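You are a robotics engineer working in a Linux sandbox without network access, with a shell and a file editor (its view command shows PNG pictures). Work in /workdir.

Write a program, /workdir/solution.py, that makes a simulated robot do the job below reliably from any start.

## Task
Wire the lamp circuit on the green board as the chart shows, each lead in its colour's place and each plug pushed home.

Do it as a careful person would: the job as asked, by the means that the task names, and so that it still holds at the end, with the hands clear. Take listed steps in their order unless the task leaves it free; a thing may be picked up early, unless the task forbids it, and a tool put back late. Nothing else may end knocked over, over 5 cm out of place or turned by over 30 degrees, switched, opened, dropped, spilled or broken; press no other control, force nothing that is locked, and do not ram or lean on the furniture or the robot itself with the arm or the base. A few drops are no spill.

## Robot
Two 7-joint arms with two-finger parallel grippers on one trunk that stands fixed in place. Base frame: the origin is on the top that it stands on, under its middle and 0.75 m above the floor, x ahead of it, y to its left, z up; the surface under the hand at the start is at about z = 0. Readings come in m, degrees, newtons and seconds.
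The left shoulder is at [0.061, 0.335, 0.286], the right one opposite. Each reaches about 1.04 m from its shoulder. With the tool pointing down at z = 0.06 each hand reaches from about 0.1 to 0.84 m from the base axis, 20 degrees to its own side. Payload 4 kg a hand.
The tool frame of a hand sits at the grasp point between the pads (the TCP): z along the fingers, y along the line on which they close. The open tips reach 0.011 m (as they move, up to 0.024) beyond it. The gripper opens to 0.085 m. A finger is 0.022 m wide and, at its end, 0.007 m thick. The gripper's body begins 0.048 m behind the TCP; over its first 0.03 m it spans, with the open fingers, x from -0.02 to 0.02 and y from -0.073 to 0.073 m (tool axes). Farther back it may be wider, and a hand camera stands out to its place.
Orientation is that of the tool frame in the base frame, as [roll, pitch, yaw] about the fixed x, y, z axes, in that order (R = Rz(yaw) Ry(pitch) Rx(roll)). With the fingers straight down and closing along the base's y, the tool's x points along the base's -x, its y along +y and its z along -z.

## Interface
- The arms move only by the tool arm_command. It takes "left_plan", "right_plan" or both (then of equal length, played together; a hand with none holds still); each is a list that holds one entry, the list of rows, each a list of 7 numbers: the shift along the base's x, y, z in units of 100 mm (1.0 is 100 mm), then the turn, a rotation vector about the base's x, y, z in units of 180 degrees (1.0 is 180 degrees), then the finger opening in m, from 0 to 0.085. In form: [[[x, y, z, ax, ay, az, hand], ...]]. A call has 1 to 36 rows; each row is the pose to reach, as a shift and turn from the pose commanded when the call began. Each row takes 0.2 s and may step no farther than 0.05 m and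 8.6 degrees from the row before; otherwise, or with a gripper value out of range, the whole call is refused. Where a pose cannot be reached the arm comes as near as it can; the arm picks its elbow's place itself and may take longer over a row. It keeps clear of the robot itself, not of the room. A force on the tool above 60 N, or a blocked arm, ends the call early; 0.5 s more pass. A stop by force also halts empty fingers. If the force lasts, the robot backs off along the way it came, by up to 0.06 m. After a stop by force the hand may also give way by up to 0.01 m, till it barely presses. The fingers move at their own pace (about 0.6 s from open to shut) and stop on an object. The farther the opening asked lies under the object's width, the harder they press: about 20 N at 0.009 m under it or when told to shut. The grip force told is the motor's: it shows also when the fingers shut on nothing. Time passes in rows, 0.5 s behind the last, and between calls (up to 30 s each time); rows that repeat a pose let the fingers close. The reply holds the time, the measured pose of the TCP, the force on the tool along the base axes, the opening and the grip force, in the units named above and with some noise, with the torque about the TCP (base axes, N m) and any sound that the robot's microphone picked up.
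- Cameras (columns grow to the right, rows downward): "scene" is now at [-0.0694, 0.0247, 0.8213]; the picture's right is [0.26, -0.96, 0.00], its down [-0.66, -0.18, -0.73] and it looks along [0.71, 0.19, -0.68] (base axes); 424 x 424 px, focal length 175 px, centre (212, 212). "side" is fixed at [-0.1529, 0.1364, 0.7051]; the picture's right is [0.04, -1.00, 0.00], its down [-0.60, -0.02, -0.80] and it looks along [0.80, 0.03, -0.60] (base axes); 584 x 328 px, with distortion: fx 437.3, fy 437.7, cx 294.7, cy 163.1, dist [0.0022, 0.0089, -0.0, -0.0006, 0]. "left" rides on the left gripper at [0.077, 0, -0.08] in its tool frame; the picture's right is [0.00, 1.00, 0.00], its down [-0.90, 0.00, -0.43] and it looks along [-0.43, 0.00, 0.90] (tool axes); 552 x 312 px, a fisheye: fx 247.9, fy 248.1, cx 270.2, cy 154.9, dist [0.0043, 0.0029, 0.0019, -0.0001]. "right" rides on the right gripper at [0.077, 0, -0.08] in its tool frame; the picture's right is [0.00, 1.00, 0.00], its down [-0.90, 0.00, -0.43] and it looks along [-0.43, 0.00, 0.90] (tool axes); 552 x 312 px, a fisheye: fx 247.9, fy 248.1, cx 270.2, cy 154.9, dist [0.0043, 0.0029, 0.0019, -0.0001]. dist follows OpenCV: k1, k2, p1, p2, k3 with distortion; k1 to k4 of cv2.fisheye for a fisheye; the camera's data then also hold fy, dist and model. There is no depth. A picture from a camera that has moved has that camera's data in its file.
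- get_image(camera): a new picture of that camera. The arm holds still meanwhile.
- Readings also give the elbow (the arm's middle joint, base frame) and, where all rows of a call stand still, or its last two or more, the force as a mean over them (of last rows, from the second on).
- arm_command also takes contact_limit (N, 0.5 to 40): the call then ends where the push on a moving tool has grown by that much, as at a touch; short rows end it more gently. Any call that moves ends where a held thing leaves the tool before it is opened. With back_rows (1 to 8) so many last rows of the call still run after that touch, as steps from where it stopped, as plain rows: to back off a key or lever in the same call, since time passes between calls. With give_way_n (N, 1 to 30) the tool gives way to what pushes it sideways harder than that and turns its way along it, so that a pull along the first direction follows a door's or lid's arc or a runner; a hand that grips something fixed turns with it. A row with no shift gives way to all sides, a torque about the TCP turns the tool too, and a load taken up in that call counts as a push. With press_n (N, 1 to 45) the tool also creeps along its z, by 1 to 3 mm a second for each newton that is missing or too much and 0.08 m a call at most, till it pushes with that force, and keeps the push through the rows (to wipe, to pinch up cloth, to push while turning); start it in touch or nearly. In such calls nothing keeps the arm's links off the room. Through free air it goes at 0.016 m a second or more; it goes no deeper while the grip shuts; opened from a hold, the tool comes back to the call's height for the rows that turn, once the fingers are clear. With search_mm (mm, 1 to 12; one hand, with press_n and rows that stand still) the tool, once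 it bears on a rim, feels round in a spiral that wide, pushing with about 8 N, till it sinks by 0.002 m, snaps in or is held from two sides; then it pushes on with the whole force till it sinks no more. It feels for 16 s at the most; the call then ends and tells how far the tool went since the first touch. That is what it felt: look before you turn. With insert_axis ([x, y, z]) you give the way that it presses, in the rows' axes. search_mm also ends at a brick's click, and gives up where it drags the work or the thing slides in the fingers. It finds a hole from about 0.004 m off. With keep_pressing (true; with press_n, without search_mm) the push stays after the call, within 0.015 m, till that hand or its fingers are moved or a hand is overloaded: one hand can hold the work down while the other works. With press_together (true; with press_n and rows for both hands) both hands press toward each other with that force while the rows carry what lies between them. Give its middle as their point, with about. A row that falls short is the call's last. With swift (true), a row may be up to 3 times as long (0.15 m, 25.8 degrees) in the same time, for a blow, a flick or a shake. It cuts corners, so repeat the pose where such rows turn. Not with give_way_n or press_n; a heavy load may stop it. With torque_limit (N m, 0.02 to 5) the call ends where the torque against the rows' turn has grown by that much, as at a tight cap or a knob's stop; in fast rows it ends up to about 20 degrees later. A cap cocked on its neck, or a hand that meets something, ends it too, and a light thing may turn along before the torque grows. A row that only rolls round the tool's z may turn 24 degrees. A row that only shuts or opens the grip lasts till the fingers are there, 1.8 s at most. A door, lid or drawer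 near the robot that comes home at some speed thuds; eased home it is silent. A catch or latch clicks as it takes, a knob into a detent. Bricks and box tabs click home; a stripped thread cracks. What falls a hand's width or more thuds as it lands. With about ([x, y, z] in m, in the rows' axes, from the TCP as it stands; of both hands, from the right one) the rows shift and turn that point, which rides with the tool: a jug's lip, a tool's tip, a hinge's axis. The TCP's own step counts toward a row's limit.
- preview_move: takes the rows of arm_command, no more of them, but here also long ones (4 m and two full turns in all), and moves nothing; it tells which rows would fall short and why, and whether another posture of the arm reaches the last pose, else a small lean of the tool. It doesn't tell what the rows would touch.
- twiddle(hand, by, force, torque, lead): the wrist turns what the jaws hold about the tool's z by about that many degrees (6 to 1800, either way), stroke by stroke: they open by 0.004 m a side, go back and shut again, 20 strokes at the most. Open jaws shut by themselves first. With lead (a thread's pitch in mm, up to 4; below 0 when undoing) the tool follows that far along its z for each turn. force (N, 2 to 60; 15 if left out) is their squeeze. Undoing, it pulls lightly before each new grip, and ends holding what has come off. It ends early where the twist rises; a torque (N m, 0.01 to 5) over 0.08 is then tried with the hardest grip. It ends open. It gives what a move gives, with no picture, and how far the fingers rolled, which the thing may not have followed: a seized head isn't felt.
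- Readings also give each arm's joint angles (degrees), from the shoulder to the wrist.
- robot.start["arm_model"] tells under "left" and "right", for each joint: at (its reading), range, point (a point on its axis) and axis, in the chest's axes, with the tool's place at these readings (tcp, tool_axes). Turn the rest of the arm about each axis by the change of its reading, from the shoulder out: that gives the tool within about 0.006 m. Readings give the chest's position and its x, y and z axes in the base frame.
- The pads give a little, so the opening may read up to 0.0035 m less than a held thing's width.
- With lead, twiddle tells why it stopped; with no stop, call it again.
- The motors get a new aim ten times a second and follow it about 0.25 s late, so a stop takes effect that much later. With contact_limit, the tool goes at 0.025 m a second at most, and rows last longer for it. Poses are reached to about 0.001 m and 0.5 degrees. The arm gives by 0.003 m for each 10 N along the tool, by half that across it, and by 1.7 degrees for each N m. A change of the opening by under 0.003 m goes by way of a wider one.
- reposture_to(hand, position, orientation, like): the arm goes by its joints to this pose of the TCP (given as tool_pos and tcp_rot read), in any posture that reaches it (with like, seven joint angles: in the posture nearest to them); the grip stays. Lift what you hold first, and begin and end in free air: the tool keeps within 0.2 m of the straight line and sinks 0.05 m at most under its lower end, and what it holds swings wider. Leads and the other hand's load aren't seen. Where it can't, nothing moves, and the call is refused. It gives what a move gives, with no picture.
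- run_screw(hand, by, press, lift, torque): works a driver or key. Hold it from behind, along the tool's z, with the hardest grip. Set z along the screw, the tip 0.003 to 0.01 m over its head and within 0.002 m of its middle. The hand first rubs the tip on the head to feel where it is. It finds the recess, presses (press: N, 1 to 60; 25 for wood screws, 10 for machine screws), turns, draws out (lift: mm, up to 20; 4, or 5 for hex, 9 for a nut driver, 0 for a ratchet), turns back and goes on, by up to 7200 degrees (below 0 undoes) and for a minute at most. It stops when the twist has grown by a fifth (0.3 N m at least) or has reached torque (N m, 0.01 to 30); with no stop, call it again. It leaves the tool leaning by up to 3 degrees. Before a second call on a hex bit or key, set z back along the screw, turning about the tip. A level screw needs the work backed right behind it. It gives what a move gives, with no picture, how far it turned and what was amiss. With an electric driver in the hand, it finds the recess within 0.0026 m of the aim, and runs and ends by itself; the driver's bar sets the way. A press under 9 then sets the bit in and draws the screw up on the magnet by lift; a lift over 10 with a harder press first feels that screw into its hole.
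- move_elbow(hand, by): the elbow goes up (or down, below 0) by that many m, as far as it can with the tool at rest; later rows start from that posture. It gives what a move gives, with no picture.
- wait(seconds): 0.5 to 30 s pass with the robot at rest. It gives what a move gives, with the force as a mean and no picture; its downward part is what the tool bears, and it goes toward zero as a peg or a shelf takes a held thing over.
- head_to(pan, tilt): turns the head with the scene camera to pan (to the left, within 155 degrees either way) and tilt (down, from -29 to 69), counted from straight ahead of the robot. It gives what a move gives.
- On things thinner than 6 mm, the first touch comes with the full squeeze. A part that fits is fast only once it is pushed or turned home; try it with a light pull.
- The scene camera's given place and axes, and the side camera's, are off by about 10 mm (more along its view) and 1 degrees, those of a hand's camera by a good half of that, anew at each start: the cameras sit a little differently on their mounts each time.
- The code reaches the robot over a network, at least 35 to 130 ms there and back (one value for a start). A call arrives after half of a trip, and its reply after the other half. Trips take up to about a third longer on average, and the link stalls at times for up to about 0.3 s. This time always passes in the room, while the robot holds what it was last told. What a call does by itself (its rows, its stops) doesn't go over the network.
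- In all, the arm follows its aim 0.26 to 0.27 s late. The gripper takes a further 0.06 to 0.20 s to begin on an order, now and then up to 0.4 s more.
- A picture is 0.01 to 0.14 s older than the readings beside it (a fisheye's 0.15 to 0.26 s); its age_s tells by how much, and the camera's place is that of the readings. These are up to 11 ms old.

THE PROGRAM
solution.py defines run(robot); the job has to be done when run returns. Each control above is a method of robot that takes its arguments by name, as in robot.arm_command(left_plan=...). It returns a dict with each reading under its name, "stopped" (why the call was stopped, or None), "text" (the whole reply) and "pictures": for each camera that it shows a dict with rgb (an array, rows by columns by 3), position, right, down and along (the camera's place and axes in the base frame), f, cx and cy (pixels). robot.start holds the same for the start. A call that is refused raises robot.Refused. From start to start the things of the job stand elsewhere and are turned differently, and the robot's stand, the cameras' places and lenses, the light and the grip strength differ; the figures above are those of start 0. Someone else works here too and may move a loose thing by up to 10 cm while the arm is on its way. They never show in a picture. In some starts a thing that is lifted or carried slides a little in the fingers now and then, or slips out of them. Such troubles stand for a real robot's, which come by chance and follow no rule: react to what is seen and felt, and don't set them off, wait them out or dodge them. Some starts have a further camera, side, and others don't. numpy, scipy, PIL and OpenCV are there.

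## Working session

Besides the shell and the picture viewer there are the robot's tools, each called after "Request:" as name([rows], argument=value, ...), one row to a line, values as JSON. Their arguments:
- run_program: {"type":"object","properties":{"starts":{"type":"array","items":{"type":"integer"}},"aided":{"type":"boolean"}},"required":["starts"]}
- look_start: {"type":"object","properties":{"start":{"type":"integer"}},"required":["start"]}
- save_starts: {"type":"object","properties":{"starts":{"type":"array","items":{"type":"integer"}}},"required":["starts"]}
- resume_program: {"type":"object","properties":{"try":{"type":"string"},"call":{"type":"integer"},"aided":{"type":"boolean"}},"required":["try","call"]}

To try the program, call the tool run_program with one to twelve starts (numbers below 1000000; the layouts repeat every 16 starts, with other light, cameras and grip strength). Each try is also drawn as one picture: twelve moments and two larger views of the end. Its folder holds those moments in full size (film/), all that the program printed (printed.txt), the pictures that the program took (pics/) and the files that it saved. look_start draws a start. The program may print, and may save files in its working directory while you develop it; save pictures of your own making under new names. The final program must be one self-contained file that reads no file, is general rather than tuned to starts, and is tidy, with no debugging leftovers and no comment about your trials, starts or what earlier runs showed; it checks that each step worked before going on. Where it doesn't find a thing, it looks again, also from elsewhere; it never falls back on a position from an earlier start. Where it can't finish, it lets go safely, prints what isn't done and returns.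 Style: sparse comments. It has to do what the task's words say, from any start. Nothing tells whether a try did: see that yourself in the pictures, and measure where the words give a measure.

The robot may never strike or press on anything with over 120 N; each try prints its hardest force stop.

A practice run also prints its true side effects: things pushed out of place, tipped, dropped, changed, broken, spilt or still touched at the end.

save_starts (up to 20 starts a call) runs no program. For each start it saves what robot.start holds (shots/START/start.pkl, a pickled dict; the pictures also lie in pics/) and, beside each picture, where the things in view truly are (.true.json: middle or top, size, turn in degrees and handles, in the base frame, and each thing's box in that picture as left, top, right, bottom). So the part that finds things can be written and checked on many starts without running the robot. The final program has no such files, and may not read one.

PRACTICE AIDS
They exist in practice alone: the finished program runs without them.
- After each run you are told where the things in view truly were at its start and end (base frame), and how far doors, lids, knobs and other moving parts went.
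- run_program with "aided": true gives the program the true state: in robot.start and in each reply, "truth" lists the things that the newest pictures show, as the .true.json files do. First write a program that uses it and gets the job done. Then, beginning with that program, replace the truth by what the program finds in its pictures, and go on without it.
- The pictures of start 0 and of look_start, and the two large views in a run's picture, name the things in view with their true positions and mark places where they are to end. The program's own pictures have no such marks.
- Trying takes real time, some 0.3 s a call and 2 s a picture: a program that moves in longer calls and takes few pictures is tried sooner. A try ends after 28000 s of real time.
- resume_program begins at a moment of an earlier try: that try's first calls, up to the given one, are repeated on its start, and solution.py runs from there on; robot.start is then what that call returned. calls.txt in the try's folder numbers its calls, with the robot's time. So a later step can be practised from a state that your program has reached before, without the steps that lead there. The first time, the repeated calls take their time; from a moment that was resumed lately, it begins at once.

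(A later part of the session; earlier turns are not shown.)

```bash
cd /workdir && cat src/a_head.py src/d_hand.py
```

```text
"""Wire the lamp circuit as its chart shows, with the left hand and its camera."""
from itertools import product

import cv2
import numpy as np
from scipy.ndimage import map_coordinates
from scipy.optimize import least_squares
from scipy.spatial.transform import Rotation as Rot

UP = np.array([0.0, 0.0, 1.0])
COLOURS = ("red", "yellow", "blue")

# The board, in its own frame: x from the cells to the lamp, y to the back (m).
BOARD_HALF = np.array([0.17, 0.09])
BOARD_TOP = 0.032
PANELS = ((-0.1627, -0.0681), (-0.0597, 0.0468), (0.0554, 0.1627))
PANEL_HALF = 0.0827
SOCKETS = {"+": (-0.135, -0.012), "-": (-0.135, -0.064), "A": (-0.035, -0.060),
           "B": (0.025, -0.060), "C": (0.078, -0.050), "D": (0.135, -0.050)}
RED_RINGS = "+AC"
RING_R = 0.0095
# Cell holder, switch and lamp: x, y, half length, half width, height over the board.
PARTS = ((-0.116, 0.031, 0.033, 0.019, 0.016), (-0.005, 0.029, 0.019, 0.010, 0.015),
         (0.110, 0.026, 0.018, 0.018, 0.036))

# The chart is a tent card with a drawing of the board on its front.
CHART_HALF, CHART_DEPTH, CHART_HEIGHT = 0.21, 0.193, 0.265
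CHART_LEAN = 30.0
DRAWING_HEIGHT, DRAWING_SCALE = 0.147, 1.08

# A plug is placed by the middle of its body's front face; lengths run back from there.
PIN, BODY, NECK, SLEEVE = 0.014, 0.0274, 0.0307, 0.0395
PLUG_R, NECK_R, SLEEVE_R = 0.0064, 0.0037, 0.0027

CAMERA_AT = np.array([0.077, 0.0, -0.0802])


def unit(v):
    v = np.asarray(v, float)
    return v / np.linalg.norm(v, axis=-1, keepdims=True)


def heading(deg):
    return np.array([np.cos(np.radians(deg)), np.sin(np.radians(deg)), 0.0])


def azimuth(v):
    return float(np.degrees(np.arctan2(v[1], v[0])))


def wrap(deg):
    return (deg + 180.0) % 360.0 - 180.0


class Frame:
    def __init__(self, origin, axes):
        self.o, self.R = np.asarray(origin, float), np.asarray(axes, float)

    @classmethod
    def level(cls, x, y, z, yaw):
        return cls([x, y, z], Rot.from_euler("z", yaw, degrees=True).as_matrix())

    @property
    def yaw(self):
        return azimuth(self.R[:, 0])

    def out(self, local):
        return np.asarray(local, float) @ self.R.T + self.o

    def into(self, world):
        return (np.asarray(world, float) - self.o) @ self.R

    def nudged(self, d):
        return Frame(self.out(d[:3]), self.R @ Rot.from_rotvec(d[3:6]).as_matrix())


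# ---------------------------------------------------------------- the arm

FLIP = np.diag([1.0, -1.0, -1.0])
UPPER_ARM, FOREARM, WRIST_TO_TCP = 0.4208, 0.3143, 0.3095
FINGER_CORNER = np.array([-0.011, 0.0, 0.0244])


class Trouble(Exception):
    """A step did not work."""


def attitude(turn, tilt, roll=0.0):
    """Tool axes with the camera towards azimuth turn, and the fingers tilted that way from straight down."""
    return Rot.from_euler("ZYX", [turn, -tilt, roll], degrees=True).as_matrix() @ FLIP


def angles_of(axes):
    return Rot.from_matrix(axes @ FLIP).as_euler("ZYX", degrees=True) * [1, -1, 1]


def working_turn(turn):
    """The same azimuth within the range that the left wrist turns through."""
    return wrap(turn + 20.0) - 20.0


def gripper_points(opening):
    """Points on the outside of the fingers, the linkage and the housings, in the tool frame."""
    half = opening / 2
    sections = [(0.011, half + 0.0075, 0.0244), (0.011, half + 0.0135, 0.016), (0.011, half + 0.0135, 0.004),
                (0.013, half + 0.0135, -0.008), (0.014, half + 0.0145, -0.02), (0.014, half + 0.026, -0.032),
                (0.02, half + 0.039, -0.048), (0.02, 0.068, -0.072), (0.038, 0.038, -0.105), (0.047, 0.047, -0.16)]
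    points = [(i * x, j * y, z) for x, y, z in sections for i in (-1, 0, 1) for j in (-1, 1)]
    points += [(i * 0.011, j * half, z) for i in (-1, 0, 1) for j in (-1, 1) for z in (0.0244, 0.012)]
    points += [(x, y, z) for x in (-0.056, 0.065, 0.099) for y in (-0.02, 0, 0.02) for z in (-0.084, -0.123)]
    return np.array(points)


class Hand:
    def __init__(self, robot, side):
        self.robot, self.side, self.reply = robot, side, robot.start
        self.opening = float(np.clip(self.read("grip_width"), 0, 0.085))
        self.shoulder = np.array(robot.start["chest position"]) + robot.start["arm_model"][side]["point"][1]
        self.turn = 180.0
        self.offset = np.zeros(3)
        self.mount = np.zeros(6)
        self.aim = self.read("tool_pos")
        self.heard = ""

    def read(self, name):
        return np.array(self.reply[f"{self.side}_{name}"], float)

    @property
    def tool(self):
        axes = Rot.from_euler("xyz", self.read("tcp_rot"), degrees=True).as_matrix()
        return Frame(self.read("tool_pos") + self.offset, axes)

    @property
    def angles(self):
        turn, tilt, roll = angles_of(self.tool.R)
        return np.array([self.turn + wrap(turn - self.turn), tilt, roll])

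    @property
    def force(self):
        return self.read("mean force" if f"{self.side}_mean force" in self.reply else "wrist_force")

    def reaches(self, place, angles):
        """Whether the arm takes this pose with its elbow up and its wrist clear of its limits."""
        fingers = attitude(*angles)[:, 2]
        span = place - WRIST_TO_TCP * fingers - self.shoulder
        length = np.linalg.norm(span)
        if not 0.3 < length < 0.72:
            return False
        along = (length ** 2 + UPPER_ARM ** 2 - FOREARM ** 2) / (2 * length)
        elbow = along * unit(span) + np.sqrt(UPPER_ARM ** 2 - along ** 2) * unit(UP - span * span[2] / length ** 2)
        bend = np.degrees(np.arccos(unit(span - elbow) @ fingers))
        return bend < 111 and abs(angles[0] - azimuth(span)) < 160

    def look(self):
        view = View(self.robot.get_image(camera=self.side)["pictures"][self.side], self.mount)
        # The camera's given place tells the hand's place more truly than the TCP reading does.
        self.offset = self.offset + view.given.o - self.tool.out(CAMERA_AT)
        return view

    def took(self, reply):
        self.reply = reply
        self.heard += str(reply.get("heard", ""))
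        self.turn += wrap(angles_of(self.tool.R)[0] - self.turn)

    def play(self, poses, **options):
        """Run poses as rows; tells whether they ran to their end."""
        axes = self.tool.R
        for i in range(0, len(poses), 24):
            part = poses[i:i + 24]
            rows = [[*map(float, (pose.o - self.offset - self.aim) * 10),
                     *map(float, Rot.from_matrix(pose.R @ axes.T).as_rotvec() / np.pi), self.opening] for pose in part]
            self.took(self.robot.arm_command(**{f"{self.side}_plan": [rows]}, **options))
            self.aim, axes = part[-1].o - self.offset, part[-1].R
            off = self.read("tool_pos") - self.aim
            if self.reply["stopped"] or any("out of reach" in key for key in self.reply) or np.linalg.norm(off) > 0.02:
                self.aim = self.read("tool_pos")
                return False
        if np.linalg.norm(self.force) < 2:
            self.aim = self.aim + 0.3 * off
        return True

    def go(self, *stops, opening=None, pace=1.0, **options):
        """Move through stops, each a place and (turn, tilt); tells whether the last one was reached."""
        if opening is not None:
            self.opening = float(opening)
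        path = np.array([np.r_[self.aim + self.offset, self.angles]] + [np.r_[p, angles, 0.0][:6] for p, angles in stops])
        steps = np.diff(path, axis=0)
        effort = np.maximum(np.linalg.norm(steps[:, :3], axis=1) / 0.04, np.linalg.norm(steps[:, 3:], axis=1) / 6.5)
        marks = np.r_[0, np.cumsum(effort / pace + 1e-9)]
        count = int(np.ceil(marks[-1])) + 2
        speed = np.minimum(np.minimum(np.arange(1, count + 1), np.arange(count, 0, -1)), 3.0)
        times = np.r_[np.cumsum(speed) / speed.sum(), 1, 1] * marks[-1]
        track = np.column_stack([np.interp(times, marks, column) for column in path.T])
        poses = [Frame(row[:3], attitude(*row[3:])) for row in track]
        self.play(poses, **options)
        askew = np.degrees(Rot.from_matrix(self.tool.R @ poses[-1].R.T).magnitude())
        return np.linalg.norm(self.tool.o - poses[-1].o) < 0.005 and askew < 2.5

    def must_go(self, *stops, **options):
        if not self.go(*stops, **options):
            raise Trouble(self.reply["stopped"] or "the hand fell short of its pose")

    def slide_to(self, place, step=0.01, **options):
        start, axes = self.aim + self.offset, self.tool.R
        count = max(2, int(np.ceil(np.linalg.norm(place - start) / step)))
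        parts = np.r_[np.arange(1, count + 1) / count, 1, 1]
        return self.play([Frame(start + part * (place - start), axes) for part in parts], **options)

    def grip(self, opening):
        self.opening = float(opening)
        self.play([Frame(self.aim + self.offset, self.tool.R)] * 4)
        return float(self.read("grip_width"))

    def straighten(self):
        """In free air with the fingers down: bring the elbow back up and the wrist back to its usual side."""
        joints = self.read("joint angles")
        if abs(joints[2]) < 35 and abs(joints[4]) < 45 and joints[5] > 0:
            return
        swing = azimuth(self.tool.o - self.shoulder)
        like = [-swing, 35.0, 0.0, 70.0, 0.0, 75.0, float(np.clip(swing - self.angles[0], -170, 170))]
        try:
            self.took(self.robot.reposture_to(hand=self.side, position=self.read("tool_pos").tolist(),
                                              orientation=self.read("tcp_rot").tolist(), like=like))
        except self.robot.Refused:
            return
        self.aim = self.read("tool_pos")
```

```bash
cd /workdir && cat src/e_job.py
```

```text
# ---------------------------------------------------------------- the job

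GRIP_BACK = 0.021
PLUG_TURN = -95.0
# Where to feel for a hole, ahead and across from the aim; the hand's camera judges distance less well than direction.
POKES = sorted(((0.0013 * i - 0.0005, 0.0015 * (j + i % 2 / 2)) for i in range(-4, 5) for j in range(-2, 3)),
               key=lambda spot: np.hypot(spot[0] + 0.0005, 1.7 * spot[1]))[:21]


def box_distance(points, low, high):
    q = np.maximum(np.asarray(low) - points, points - np.asarray(high))
    return np.linalg.norm(np.maximum(q, 0), axis=-1) + np.minimum(q.max(-1), 0)


def grasp_pose(plug, lean, skew=0.0, aside=0.0, depth=0.0056):
    """Place and angles of a hand that leans back over the wire by lean, its finger corners depth under the axis."""
    angles = (working_turn(azimuth(plug.axis) + skew), lean - plug.dip)
    corner = plug.at(GRIP_BACK) - depth * plug.R[:, 0] + aside * plug.R[:, 1]
    place = corner - attitude(*angles) @ FINGER_CORNER
    lowest = Frame(place, attitude(*angles)).out(gripper_points(0.02))[:, 2].min()
    return place + max(0.0, 0.0008 - lowest) * UP, angles


class Job:
    def __init__(self, robot):
        self.robot = robot
        self.hand = Hand(robot, "left")
        self.board = self.chart = self.held = self.lay_pose = None
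        self.wiring, self.lying, self.caught = {}, {}, {}
        self.filled, self.snapped, self.home, self.checked = set(), set(), set(), set()
        self.side = PLUG_TURN
        self.mistaken = []
        self.room = BOARD_HALF[0] + 0.1

    def socket(self, name):
        return self.board.out([*SOCKETS[name], 0])

    def front_corner(self, end):
        return self.board.out([end * BOARD_HALF[0], -BOARD_HALF[1], -BOARD_TOP])

    def clearance(self, points, but=None):
        """How far points keep from the board, the chart and the plugs."""
        local = self.board.into(points)
        gaps = [box_distance(local, [*-BOARD_HALF, -1], [*BOARD_HALF, 0])]
        gaps += [box_distance(local, [x - a, y - b, -1], [x + a, y + b, h]) for x, y, a, b, h in PARTS]
        for x, y in (SOCKETS[name] for name in self.filled):
            gaps.append(box_distance(local, [x, y, -1], [x, y, SLEEVE]) - PLUG_R)
        for plug in (plug for plugs in self.lying.values() for plug in plugs):
            if but is None or np.linalg.norm(plug.middle - but.middle) > 0.015:
                gaps.append(box_distance(plug.into(points), [0, 0, -BODY], [0, 0, 0]) - PLUG_R + 0.003)
        if self.chart is not None:
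            gaps.append(box_distance(self.chart.into(points), [-CHART_HALF, -0.175, -CHART_DEPTH], [CHART_HALF, 0.14, 0]) - 0.01)
        return np.min(gaps + [self.room - local[..., 0]], axis=0).min(-1)

    def within_room(self, place, angles):
        """The pose, drawn back to where the table is known to be free: a wall may stand beyond the lamp's end."""
        farthest = self.board.into(Frame(place, attitude(*angles)).out(gripper_points(0.04)))[:, 0].max()
        return place - max(0.0, farthest + 0.02 - self.room) * self.board.R[:, 0], angles

    # ---- looking

    def vantage(self, local, turn, tilt):
        """A pose over the board, drawn towards the shoulder as far as the reach asks."""
        place, angles = self.board.out(local), (working_turn(self.board.yaw + turn), tilt)
        for _ in range(20):
            if self.hand.reaches(place, angles):
                break
            place = place + 0.012 * unit((self.hand.shoulder - place) * [1, 1, 0]) * np.sign(
                np.linalg.norm((self.hand.shoulder - place)[:2]) - 0.4)
        return place, angles

    def rise_to(self, place, angles, opening=0.085):
        """Up and out of the wires first, then over with the fingers down; tells whether the hand got there."""
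        hand = self.hand
        here, (turn, tilt, _) = hand.tool.o, hand.angles
        if here[2] < 0.18:
            hand.go(self.within_room(np.r_[here[:2], 0.18], (turn, np.clip(tilt, -15, 15))))
        there = hand.go((place, angles), opening=opening)
        if not there:
            hand.straighten()
            there = hand.go((place, angles))
        if place[2] > 0.2:
            hand.straighten()
        return there

    def find_board(self):
        pictures = self.robot.start["pictures"]
        sights = [spot_board(View(pictures[name]), lifts=(-0.015, 0.015)) for name in ("left", "right") if name in pictures]
        for pan, tilt in ((None, None), (30, 50), (0, 55), (60, 50), (-30, 50)):
            if max((score for score, _ in sights), default=0) > 0.45:
                break
            if pan is not None:
                self.robot.head_to(pan=pan, tilt=tilt)
            sights.append(spot_board(View(self.robot.get_image(camera="scene")["pictures"]["scene"])))
        score, guess = max(sights, key=lambda sight: sight[0])
        if score < 0.3:
            raise Trouble("the board is not to be seen")
        self.board = Frame([*guess.o[:2], BOARD_TOP], guess.R)

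    def follow_board(self, view, enough=0.5):
        """The board as this view shows it, also if it has been moved; None if it does not."""
        board, _, met = fit_board([view], self.board, self.hand.mount, False, (5, 3, 2, 2))
        if met < enough:
            score, guess = spot_board(view, self.board)
            if guess is None:
                return None
            board, _, met = fit_board([view], guess, self.hand.mount, False, (10, 6, 3, 2, 2))
        note("board", board.o, board.yaw, met)
        return board if met >= enough else None

    def survey(self):
        """See the board from all round, which also tells how the hand's camera really sits."""
        hand = self.hand
        tour = [((0, -0.1, 0.26), 90, 5), ((0.1, -0.1, 0.19), 0, 8), ((0, -0.13, 0.15), -90, 5), ((0.03, -0.15, 0.12), -150, -8)]
        for _ in range(3):
            views, boards = [], []
            for stop in tour:
                if not self.rise_to(*self.vantage(*stop)):
                    continue
                view = hand.look()
                score, guess = spot_board(view, self.board, np.arange(-0.036, 0.037, 0.012))
                if score < 0.35:
                    score, guess = spot_board(view, lifts=(-0.02, 0, 0.02))
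                if score >= 0.35:
                    views.append(view)
                    boards.append(guess)
                    self.board = Frame([*guess.o[:2], BOARD_TOP], guess.R)
            if len(views) >= 3:
                board, mount, _ = fit_board(views, *guess_mount(views, boards), True, (12, 8, 5, 3, 2, 2))
                each = [fit_board([view], board, mount, False, (3, 2)) for view in views]
                note("survey", board.o, board.yaw, mount, [(np.round((b.o - board.o) * 1e3, 2), round(m, 2)) for b, _, m in each])
                if all(m > 0.5 and np.linalg.norm(b.o - board.o) < 0.001 for b, _, m in each):
                    self.board, hand.mount = board, mount
                    return
            tour.reverse()
        raise Trouble("the board could not be measured")

    def read_chart(self):
        dots = {}
        for x, z, tilt in ((0, 0.25, -24), (-0.08, 0.22, -30), (0.08, 0.22, -30), (-0.16, 0.27, -22), (0.16, 0.27, -22), (0, 0.3, -12)):
            self.rise_to(*self.vantage((x, -0.06, z), -90, tilt))
            view = self.hand.look()
            drawing = spot_chart(view, self.board)
            if drawing is None:
                continue
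            self.chart = drawing
            dots.update(read_dots(view, drawing))
            note("chart", drawing.o, dots)
            if sorted(dots.values()) == sorted(2 * COLOURS):
                self.wiring = dots
                return
        raise Trouble("the chart could not be read")

    def is_loose(self, view, plug):
        """False for what only looks like a lying plug: print, parts of the board, and plugs in sockets."""
        ray = at_height(view, plug.middle, np.arange(PLUG_R, 0.3, 0.004))
        local = self.board.into(ray)
        columns = [(*SOCKETS[name], SLEEVE + 0.01) for name in self.filled] + [(*PARTS[2][:2], PARTS[2][4])]
        if any(box_distance(local, [x, y, 0], [x, y, h]).min() < 0.01 for x, y, h in columns):
            return False
        if self.chart is not None:
            if box_distance(self.chart.into(ray), [-CHART_HALF, -0.165, -0.1], [CHART_HALF, 0.14, 0]).min() < 0.002:
                return False
        over_board = (abs(self.board.into(at_height(view, plug.middle, BOARD_TOP))[:2]) < BOARD_HALF).all()
        return over_board == (plug.middle[2] > BOARD_TOP)

    def loose_plugs(self, view, colour, centre, half_x, half_y):
        """The loose plugs of a colour round a centre, the surest first."""
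        found = [sight for z in (PLUG_R, BOARD_TOP + PLUG_R)
                 for sight in spot_plugs(view, colour, Frame([*centre[:2], z], self.board.R), half_x, half_y)]
        plugs = []
        for score, plug in sorted(found, key=lambda sight: -sight[0]):
            if score > 0.62 and self.is_loose(view, plug) and all(
                    np.linalg.norm(plug.middle - other.at(BODY * 0.8)) > 0.03 for other in plugs):
                note("  seen", colour, round(score, 2), self.board.into(plug.middle).round(3), round(wrap(azimuth(plug.axis) - self.board.yaw)))
                plugs.append(plug)
        return plugs

    def open_sockets(self, colour):
        return [name for name in SOCKETS if self.wiring[name] == colour and name not in self.filled]

    def overview(self, wanted):
        """Find the board and the loose plugs; looks from further places until one of the wanted colour shows."""
        for stop in (((0, -0.17, 0.28), -90, 3), ((-0.18, -0.1, 0.22), -100, 0), ((0.16, -0.08, 0.2), -80, 0),
                     ((0, -0.02, 0.24), -90, 0), ((0, -0.2, 0.2), -170, 0), ((0.05, -0.18, 0.22), 0, 5)):
            self.rise_to(*self.vantage(*stop))
            view = self.hand.look()
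            board = self.follow_board(view)
            if board is None:
                continue
            self.board = board
            for colour in COLOURS:
                plugs = self.loose_plugs(view, colour, board.out([0, -0.12, 0]), 0.5, 0.32) if self.open_sockets(colour) else []
                plugs = [p for p in plugs if all(np.linalg.norm(p.middle - m) > 0.015 for m in self.mistaken)]
                self.lying[colour] = plugs[:len(self.open_sockets(colour))]
                self.room = max([self.room] + [board.into(plug.middle)[0] + 0.065 for plug in self.lying[colour]])
                if len(self.lying[colour]) == 2:
                    wire = board.into(np.linspace(*(plug.at(SLEEVE) for plug in self.lying[colour]), 80))[:, :2]
                    gaps = box_distance(wire, -BOARD_HALF, BOARD_HALF)
                    if gaps.min() < 0.02:
                        self.caught[colour] = np.sign(wire[gaps.argmin(), 0])
            if self.lying[wanted]:
                return
        self.mistaken = []
        raise Trouble(f"no loose {wanted} plug is to be seen")

    # ---- picking up

    def plan_grasp(self, plug, crowded=False):
        """The best grasp from which the plug can be set upright: cost, place, angles, opening; None if there is none."""
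        best = None
        for lean in (50, 45, 40, 55):
            for skew in (0, 8, -8, 16, -16, 24, -24):
                for opening, aside in ((0.03, 0), (0.023, 0), (0.026, 0.003), (0.026, -0.003)):
                    cost = abs(lean - 50) / 10 + abs(skew) / 8 + (opening < 0.03) * (-0.3 if crowded else 0.3) + abs(aside) * 150
                    if best is not None and cost > best[0]:
                        continue
                    place, angles = grasp_pose(plug, lean, skew, aside, 0.0026 if crowded else 0.0056)
                    if not (self.hand.reaches(place, angles) and self.hand.reaches(place + 0.06 * UP, angles)):
                        continue
                    gap = self.clearance(Frame(place, attitude(*angles)).out(gripper_points(opening)), plug)
                    gap += 0.005 * (plug.middle[2] > BOARD_TOP)
                    cost += max(0.0, 0.005 - gap) * 600
                    if gap > 0.0005 and (best is None or cost < best[0]):
                        best = (cost, place, angles, opening)
        return best

    def choose(self, colour):
        """Which plug to take and its socket, so that the lead's other end is dragged least."""
        plugs, sockets = self.lying[colour], self.open_sockets(colour)
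        options = []
        for plug in plugs:
            grasp = self.plan_grasp(plug)
            for name in sockets:
                cost = 0.5 if grasp is None else 0.005 * grasp[0]
                cost += 0.5 * np.linalg.norm(plug.middle - self.socket(name))
                if colour in self.caught:
                    cost += 3 * np.linalg.norm(plug.middle - self.front_corner(self.caught[colour]))
                for other, rest in ((o, r) for o in plugs for r in sockets if o is not plug and r != name):
                    cost += 0.5 * np.linalg.norm(other.middle - self.socket(rest))
                    cost += 0.5 * abs(np.linalg.norm(other.middle - self.socket(name)) - 0.27)
                options.append((cost, plug, name))
        return min(options, key=lambda option: option[0])[1:]

    def close_view(self, plug, eyes):
        """Look at a plug, ahead of the fingers, from the first of these (aside, height) that the arm can take."""
        hand = self.hand
        turn = working_turn(azimuth(plug.axis))
        for angles in ((turn, 28), (turn, 14), (np.clip(turn, -150, 100), 5), (PLUG_TURN, 5)):
            for aside, height in eyes:
                eye = plug.middle + aside * plug.R[:, 1] + height * (UP - np.tan(np.radians(angles[1] - 19)) * heading(angles[0]))
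                place = eye - attitude(*angles) @ CAMERA_AT
                points = Frame(place, attitude(*angles)).out(gripper_points(0.04))
                if hand.reaches(place, angles) and self.clearance(points) > 0.015:
                    stops = [(place, angles)]
                    if abs(angles[0] - hand.angles[0]) > 25:
                        upright = next((p for p in (place, (place + hand.tool.o) / 2) if hand.reaches(p, (angles[0], 5))), hand.tool.o)
                        stops.insert(0, self.within_room(np.r_[upright[:2], max(upright[2], 0.2)], (angles[0], 5)))
                    hand.must_go(*stops, opening=0.04)
                    return hand.look()
        raise Trouble("the plug is out of reach")

    def measure(self, colour, rough):
        """The pose of a loose plug from two close views, and whether another lead lies against it."""
        out = np.sign(rough.R[:, 1] @ -self.board.R[:, 1]) or 1.0
        first = self.close_view(rough, [(0.11 * out, 0.2), (0.07 * out, 0.21), (-0.11 * out, 0.2), (0.06 * out, 0.25)])
        plugs = self.loose_plugs(first, colour, rough.middle, 0.14, 0.14)
        if not plugs:
            self.mistaken.append(rough.middle)
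            raise Trouble(f"the {colour} plug is not where it seemed to be")
< truncated lines 271-396 >
...elf):
        """Lay the held plug back where it was taken, or just open, and draw back."""
        hand = self.hand
        if self.held is not None:
            place, angles = self.lay_pose
            away = np.linalg.norm((hand.tool.o - place)[:2]) > 0.03 or abs(hand.angles[0] - angles[0]) > 20
            if away and hand.read("grip_width") > 0.002:
                here = np.r_[hand.tool.o[:2], max(0.12, hand.tool.o[2])]
                hand.go((here, hand.angles), (np.r_[(here + place)[:2] / 2, 0.12], ((hand.angles[0] + angles[0]) / 2, 0)),
                        (np.r_[place[:2], 0.11], (angles[0], min(angles[1], 15))), (place + 0.04 * UP, angles), contact_limit=8)
            if np.linalg.norm((hand.tool.o - place)[:2]) < 0.03 and hand.read("grip_width") > 0.002:
                hand.slide_to(place + 0.002 * UP, step=0.004, contact_limit=8)
        self.held = None
        if hand.opening < 0.02:
            hand.grip(min(hand.read("grip_width") + 0.014, 0.085))
        if hand.tool.o[2] < 0.12:
            hand.slide_to(hand.tool.o - 0.04 * hand.tool.R[:, 2])

    # ---- plugging in

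    def best_turn(self, name, point, tilt):
        """The side from which to bring a point of the tool to a socket, clear of the plugs round it."""
        options = []
        for turn in PLUG_TURN + np.arange(-50, 71, 5):
            home = self.socket(name) - attitude(turn, tilt) @ point
            if all(self.hand.reaches(home + z * UP + b * heading(turn), (turn, tilt)) for z, b in ((0, 0), (0.07, 0), (0.09, 0.06))):
                lane = Frame.level(*self.socket(name), turn)
                gap = min([0.05] + [box_distance(lane.into(self.socket(other)), [-0.015, 0, 0], [0.11, 0, 0])
                                    for other in self.filled - {name}])
                options.append((abs(turn - PLUG_TURN) / 3000 - gap, turn))
        if not options:
            raise Trouble(f"socket {name} is out of reach")
        return min(options)[1]

    def upright(self, name, tip_height, back=0.0):
        """Place and angles that hold the plug upright with its tip over a socket, or back from there."""
        tilt = -np.degrees(np.arctan2(self.held.axis[0], self.held.axis[2]))
        tip = self.socket(name) + tip_height * UP + back * heading(self.side)
        return tip - attitude(self.side, tilt) @ self.held.at(-PIN), (self.side, tilt)

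    def carry(self, colour, name):
        hand = self.hand
        self.side = self.best_turn(name, self.held.o, self.upright(name, 0)[1][1])
        place, angles = self.upright(name, 0.065, 0.06)
        here, turn = hand.tool.o, hand.angles[0]
        lifted = np.r_[here[:2] + 0.35 * (place - here)[:2], max(0.12, here[2])]
        nearly = np.r_[here[:2] + 0.8 * (place - here)[:2], place[2]]
        stops = [(here + 0.03 * UP, hand.angles), self.within_room(lifted, (turn, 5)), (nearly, (angles[0], -10)), (place, angles)]
        if not hand.go(*stops, contact_limit=3.5) and hand.read("grip_width") > 0.009:
            if not hand.reply["stopped"]:
                raise Trouble("the hand fell short of the socket")
            self.caught[colour] = np.sign(hand.force @ self.board.R[:, 0])
            raise Trouble(f"the {colour} lead is held back")
        for tip_height, back in ((0.022, 0.035), (0.008, 0.0)):
            view = self.check_hold(colour)
            self.aim_at(view, name)
            hand.go(self.upright(name, tip_height, back), pace=0.5)

    def aim_at(self, view, name):
        """Bring the board's place up to date from a low view, which tells left and right better than distance."""
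        board = self.follow_board(view, 0.35)
        if board is None:
            raise Trouble("the board is not where it was")
        off = board.out([*SOCKETS[name], 0]) - self.socket(name)
        across = self.hand.tool.R[:, 1]
        note("aim", (off @ across * 1e3).round(2), (off @ np.cross(UP, across) * 1e3).round(2))
        self.board = board if np.linalg.norm(off) > 0.002 else Frame(self.board.o + (off @ across) * across * [1, 1, 0], self.board.R)

    def tip(self):
        return self.hand.tool.out(self.held.at(-PIN))

    def tip_to(self, place, **options):
        return self.hand.slide_to(place - self.hand.tool.R @ self.held.at(-PIN), **options)

    def wire_across(self, view, name):
        """Whether a wire shows where the plug's body is to sit."""
        socket = self.socket(name)
        points = socket + np.array([r * heading(a) + z * UP for r in (0.003, 0.006, 0.008)
                                    for a in range(0, 360, 10) for z in (0.002, 0.006, 0.01)])
        on_ring = np.linalg.norm(at_height(view, points, BOARD_TOP) - socket, axis=1) < RING_R + 0.003
        shares = [(view.sample(view.share(colour), points) > 0.5) & ~(on_ring & (colour == "red")) for colour in COLOURS]
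        note("across", np.mean(shares, 1))
        return np.mean(shares, 1).max() > 0.025

    def clear_socket(self, colour, name):
        """Swing the plug out and back till no wire lies across the socket; gives the last view."""
        view = self.check_hold(colour)
        for aside, back in ((0.07, 0), (-0.07, 0), (0.07, -0.05), (-0.07, -0.05)):
            if not self.wire_across(view, name):
                break
            place, angles = self.upright(name, 0.06)
            out = self.within_room(place + aside * heading(self.side + 90) + back * heading(self.side), angles)
            self.hand.go((place, angles), out, contact_limit=3)
            self.hand.go((place, angles), self.upright(name, 0.008), contact_limit=5)
            view = self.check_hold(colour)
        return view

    def poke(self, spot):
        """Lower the pin at a spot, and follow it as long as it slides down a socket's rim; tells whether it is in."""
        self.tip_to(spot + 0.003 * UP)
        last = np.inf
        for _ in range(5):
            self.tip_to(np.r_[spot[:2], BOARD_TOP - 0.004], step=0.001, contact_limit=3.5)
            tip, sideways = self.tip(), self.hand.force * [1, 1, 0]
            note("poke", ((tip - spot) * 1e3).round(2), self.hand.force)
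            if tip[2] < BOARD_TOP - 0.002:
                return True
            if tip[2] > last - 0.0003 and np.linalg.norm(sideways) < 2:
                break
            if np.linalg.norm(sideways) >= 2:
                spot = tip + 0.0005 * unit(sideways)
            last = tip[2]
        return False

    def enter(self, colour, name):
        """Feel the pin into the hole."""
        hand = self.hand
        self.aim_at(self.clear_socket(colour, name), name)
        for ahead, across in POKES:
            note("spot", round(ahead * 1e3, 1), round(across * 1e3, 1))
            if self.poke(self.socket(name) + ahead * heading(self.side) + across * heading(self.side + 90)):
                return
            hand.slide_to(hand.tool.o + 0.008 * UP)
            if hand.read("grip_width") < 0.009:
                # The plug may have stayed behind in the socket.
                self.filled.add(name)
            self.check_hold(colour)
        raise Trouble(f"the pin did not find socket {name}")

    def press(self, travel, force):
        """Push down till the plug snaps home or the force is reached; tells whether it snapped."""
        hand = self.hand
        hand.heard = ""
        hand.slide_to(hand.tool.o - travel * UP, step=0.0012, contact_limit=force)
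        note("pressed", (hand.force), hand.heard)
        if hand.force[2] > 3:
            hand.slide_to(hand.tool.o)
        return "snap" in hand.heard

    def pin_is_in(self):
        """Whether the socket holds the plug against a light push sideways."""
        hand = self.hand
        start = hand.tool.o + 0.001 * UP
        hand.slide_to(start)
        free = hand.slide_to(start + 0.005 * hand.tool.R[:, 1], step=0.0005, contact_limit=2.5)
        hand.slide_to(start)
        note("pin is in", not free)
        return not free

    def standing(self, view, name):
        """How far the plug in a socket seems to stand proud, and whether it is clearly seen to be home."""
        colour = self.wiring[name]
        front = not (colour == "red" and name in RED_RINGS)
        plug = Plug.pointing(self.socket(name), -UP, self.board.R[:, 0])
        score, slide = slide_plug(view, colour, plug, np.arange(-PIN, 0.002, 0.0005), front)
        plug, met = fit_plug([view], colour, plug.nudged([0, 0, slide, 0, 0, 0]), [0.0003, 0.0003, 0.002, 0.03, 0.03], (2, 1.5), front)
        note("stands", name, round(score, 2), round(met, 2), ((plug.o - self.socket(name)) * 1e3).round(1), truth=colour)
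        gap = plug.o[2] - BOARD_TOP
        if front:
            return gap, score > 0.65 and met > 0.55 and abs(gap) < 0.0015
        return gap, score > 0.55 and met > 0.9 and abs(gap) < 0.0023

    def let_go(self):
        hand = self.hand
        hand.grip(0.026)
        self.held = None
        hand.slide_to(hand.tool.o - 0.04 * hand.tool.R[:, 2])

    def insert(self, colour, name):
        self.enter(colour, name)
        self.snapped.discard(name)
        if self.press(self.tip()[2] - BOARD_TOP + PIN + 0.008, 15):
            self.snapped.add(name)
            self.home.add(name)
        elif self.hand.read("grip_width") > 0.004 and not self.pin_is_in():
            raise Trouble(f"the pin missed socket {name}")
        note("front", (self.tip() + PIN * UP - self.socket(name)) * 1e3)
        self.filled.add(name)
        self.let_go()

    def push_home(self, name):
        """Take the plug in a socket by its sleeve, and push on its shoulder."""
        hand = self.hand
        corner, tilt = FINGER_CORNER * [-1, 1, 1], -42
        turn = self.best_turn(name, corner + [0.018, 0, 0.02], tilt)

        def pose(height, back):
            return self.socket(name) + height * UP - attitude(turn, tilt) @ (corner + [0, 0, back]), (turn, tilt)

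        if np.linalg.norm(hand.tool.o - pose(NECK, 0.04)[0]) > 0.06:
            self.rise_to(pose(0.12, 0.08)[0], (turn, -10), 0.026)
            hand.must_go(pose(NECK, 0.09))
        hand.must_go(pose(NECK, 0.035), opening=0.026)
        view = hand.look()
        self.aim_at(view, name)
        gap, seen_home = self.standing(view, name)
        height = NECK + np.clip(gap, 0.001, 0.009)
        for _ in range(0 if seen_home else 4):
            hand.go(pose(height, 0), pace=0.4)
            width = hand.grip(0.0)
            note("neck width", width)
            if width < 0.002:
                self.filled.discard(name)
                break
            if 0.0045 < width < 0.0095:
                if self.press(height - NECK + 0.012, 20) or name not in self.snapped and self.press(0.014, 20):
                    self.snapped.add(name)
                note("corner", hand.tool.out(corner)[2] - BOARD_TOP)
                seen_home = name in self.snapped and hand.tool.out(corner)[2] - BOARD_TOP < NECK + 0.004
                break
            height += 0.004 if width > 0.007 else -0.005
            hand.grip(0.026)
        self.let_go()
        if seen_home:
            self.home.add(name)
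            self.checked.add(name)
            return
        if name in self.filled:
            self.unplug(name)
        raise Trouble(f"no plug went home in socket {name}")

    def unplug(self, name):
        """Draw out a plug that will not go home, as when a wire lies under it."""
        hand, colour = self.hand, self.wiring[name]
        self.filled.discard(name)
        spot = self.free_spot(colour, self.socket(name))
        place, angles = self.lay_pose = grasp_pose(spot, 50)
        self.held = spot.inside(Frame(place, attitude(*angles)))
        self.side = self.best_turn(name, self.held.o, -40)
        place, angles = self.upright(name, 0.003 - PIN)
        note("unplug", name, self.board.into(spot.middle))
        hand.go((place - 0.04 * attitude(*angles)[:, 2], angles), opening=0.026)
        hand.go((place, angles), pace=0.4)
        if hand.grip(0.0) < 0.01 or not hand.slide_to(place + 0.025 * UP, step=0.002, contact_limit=14):
            self.filled.add(name)
            self.let_go()

    def inspect(self):
        """Look at the sockets from low down; a plug that is not seen to be home has to be felt."""
        doubtful = self.home - self.checked
        for x, turn in ((-0.18, -125), (0.05, -105), (-0.07, -105), (0.02, -140), (-0.16, -90), (0.13, -85)):
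            if not doubtful:
                break
            self.rise_to(*self.vantage((x, -0.17, 0.13), turn, -28))
            view = self.hand.look()
            self.board = self.follow_board(view) or self.board
            doubtful = {name for name in doubtful if not self.standing(view, name)[1]}
        self.home -= doubtful
        return not doubtful

    def step(self, colour):
        proud = [name for name in self.filled - self.home if self.wiring[name] == colour]
        if proud:
            note("== push", proud[0])
            return self.push_home(proud[0])
        self.overview(colour)
        plug, name = self.choose(colour)
        note("== take", colour, self.board.into(plug.middle).round(3), "to", name)
        self.pick(colour, plug)
        self.checked.clear()
        if colour in self.caught:
            self.free_wire(colour)
        self.carry(colour, name)
        self.insert(colour, name)

    def work(self):
        Hand(self.robot, "right").go((np.array([0.36, -0.33, 0.3]), (180, 0)))
        self.find_board()
        self.rise_to(np.r_[self.hand.tool.o[:2], 0.37], (165, 0))
        self.survey()
        self.read_chart()
        ends = {colour: [name for name in SOCKETS if self.wiring[name] == colour] for colour in COLOURS}
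        order = sorted(COLOURS, key=lambda colour: np.linalg.norm(np.subtract(*(SOCKETS[name] for name in ends[colour]))))
        failures = dict.fromkeys(order, 0)
        for _ in range(30):
            left = [colour for colour in order if not self.home.issuperset(ends[colour]) and failures[colour] < 8]
            if not left:
                if self.inspect() or max(failures.values()) >= 8:
                    break
                continue
            colour = min(left, key=lambda colour: failures[colour] // 3)
            try:
                self.step(colour)
            except (Trouble, self.robot.Refused) as trouble:
                print(f"Trying again: {trouble}.")
                failures[colour] += 1
                self.put_down()

    def withdraw(self):
        self.put_down()
        if self.board is not None:
            self.rise_to(*self.vantage((0, -0.17, 0.28), -90, 3))


def run(robot):
    job = Job(robot)
    for part in (job.work, job.withdraw):
        try:
            part()
        except (Trouble, robot.Refused) as trouble:
            print(f"Stopped: {trouble}.")
    missing = [name for name in SOCKETS if name not in job.home]
    print(f"Not done: no plug is home in {', '.join(missing)}." if missing else "All six plugs are home.")
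```

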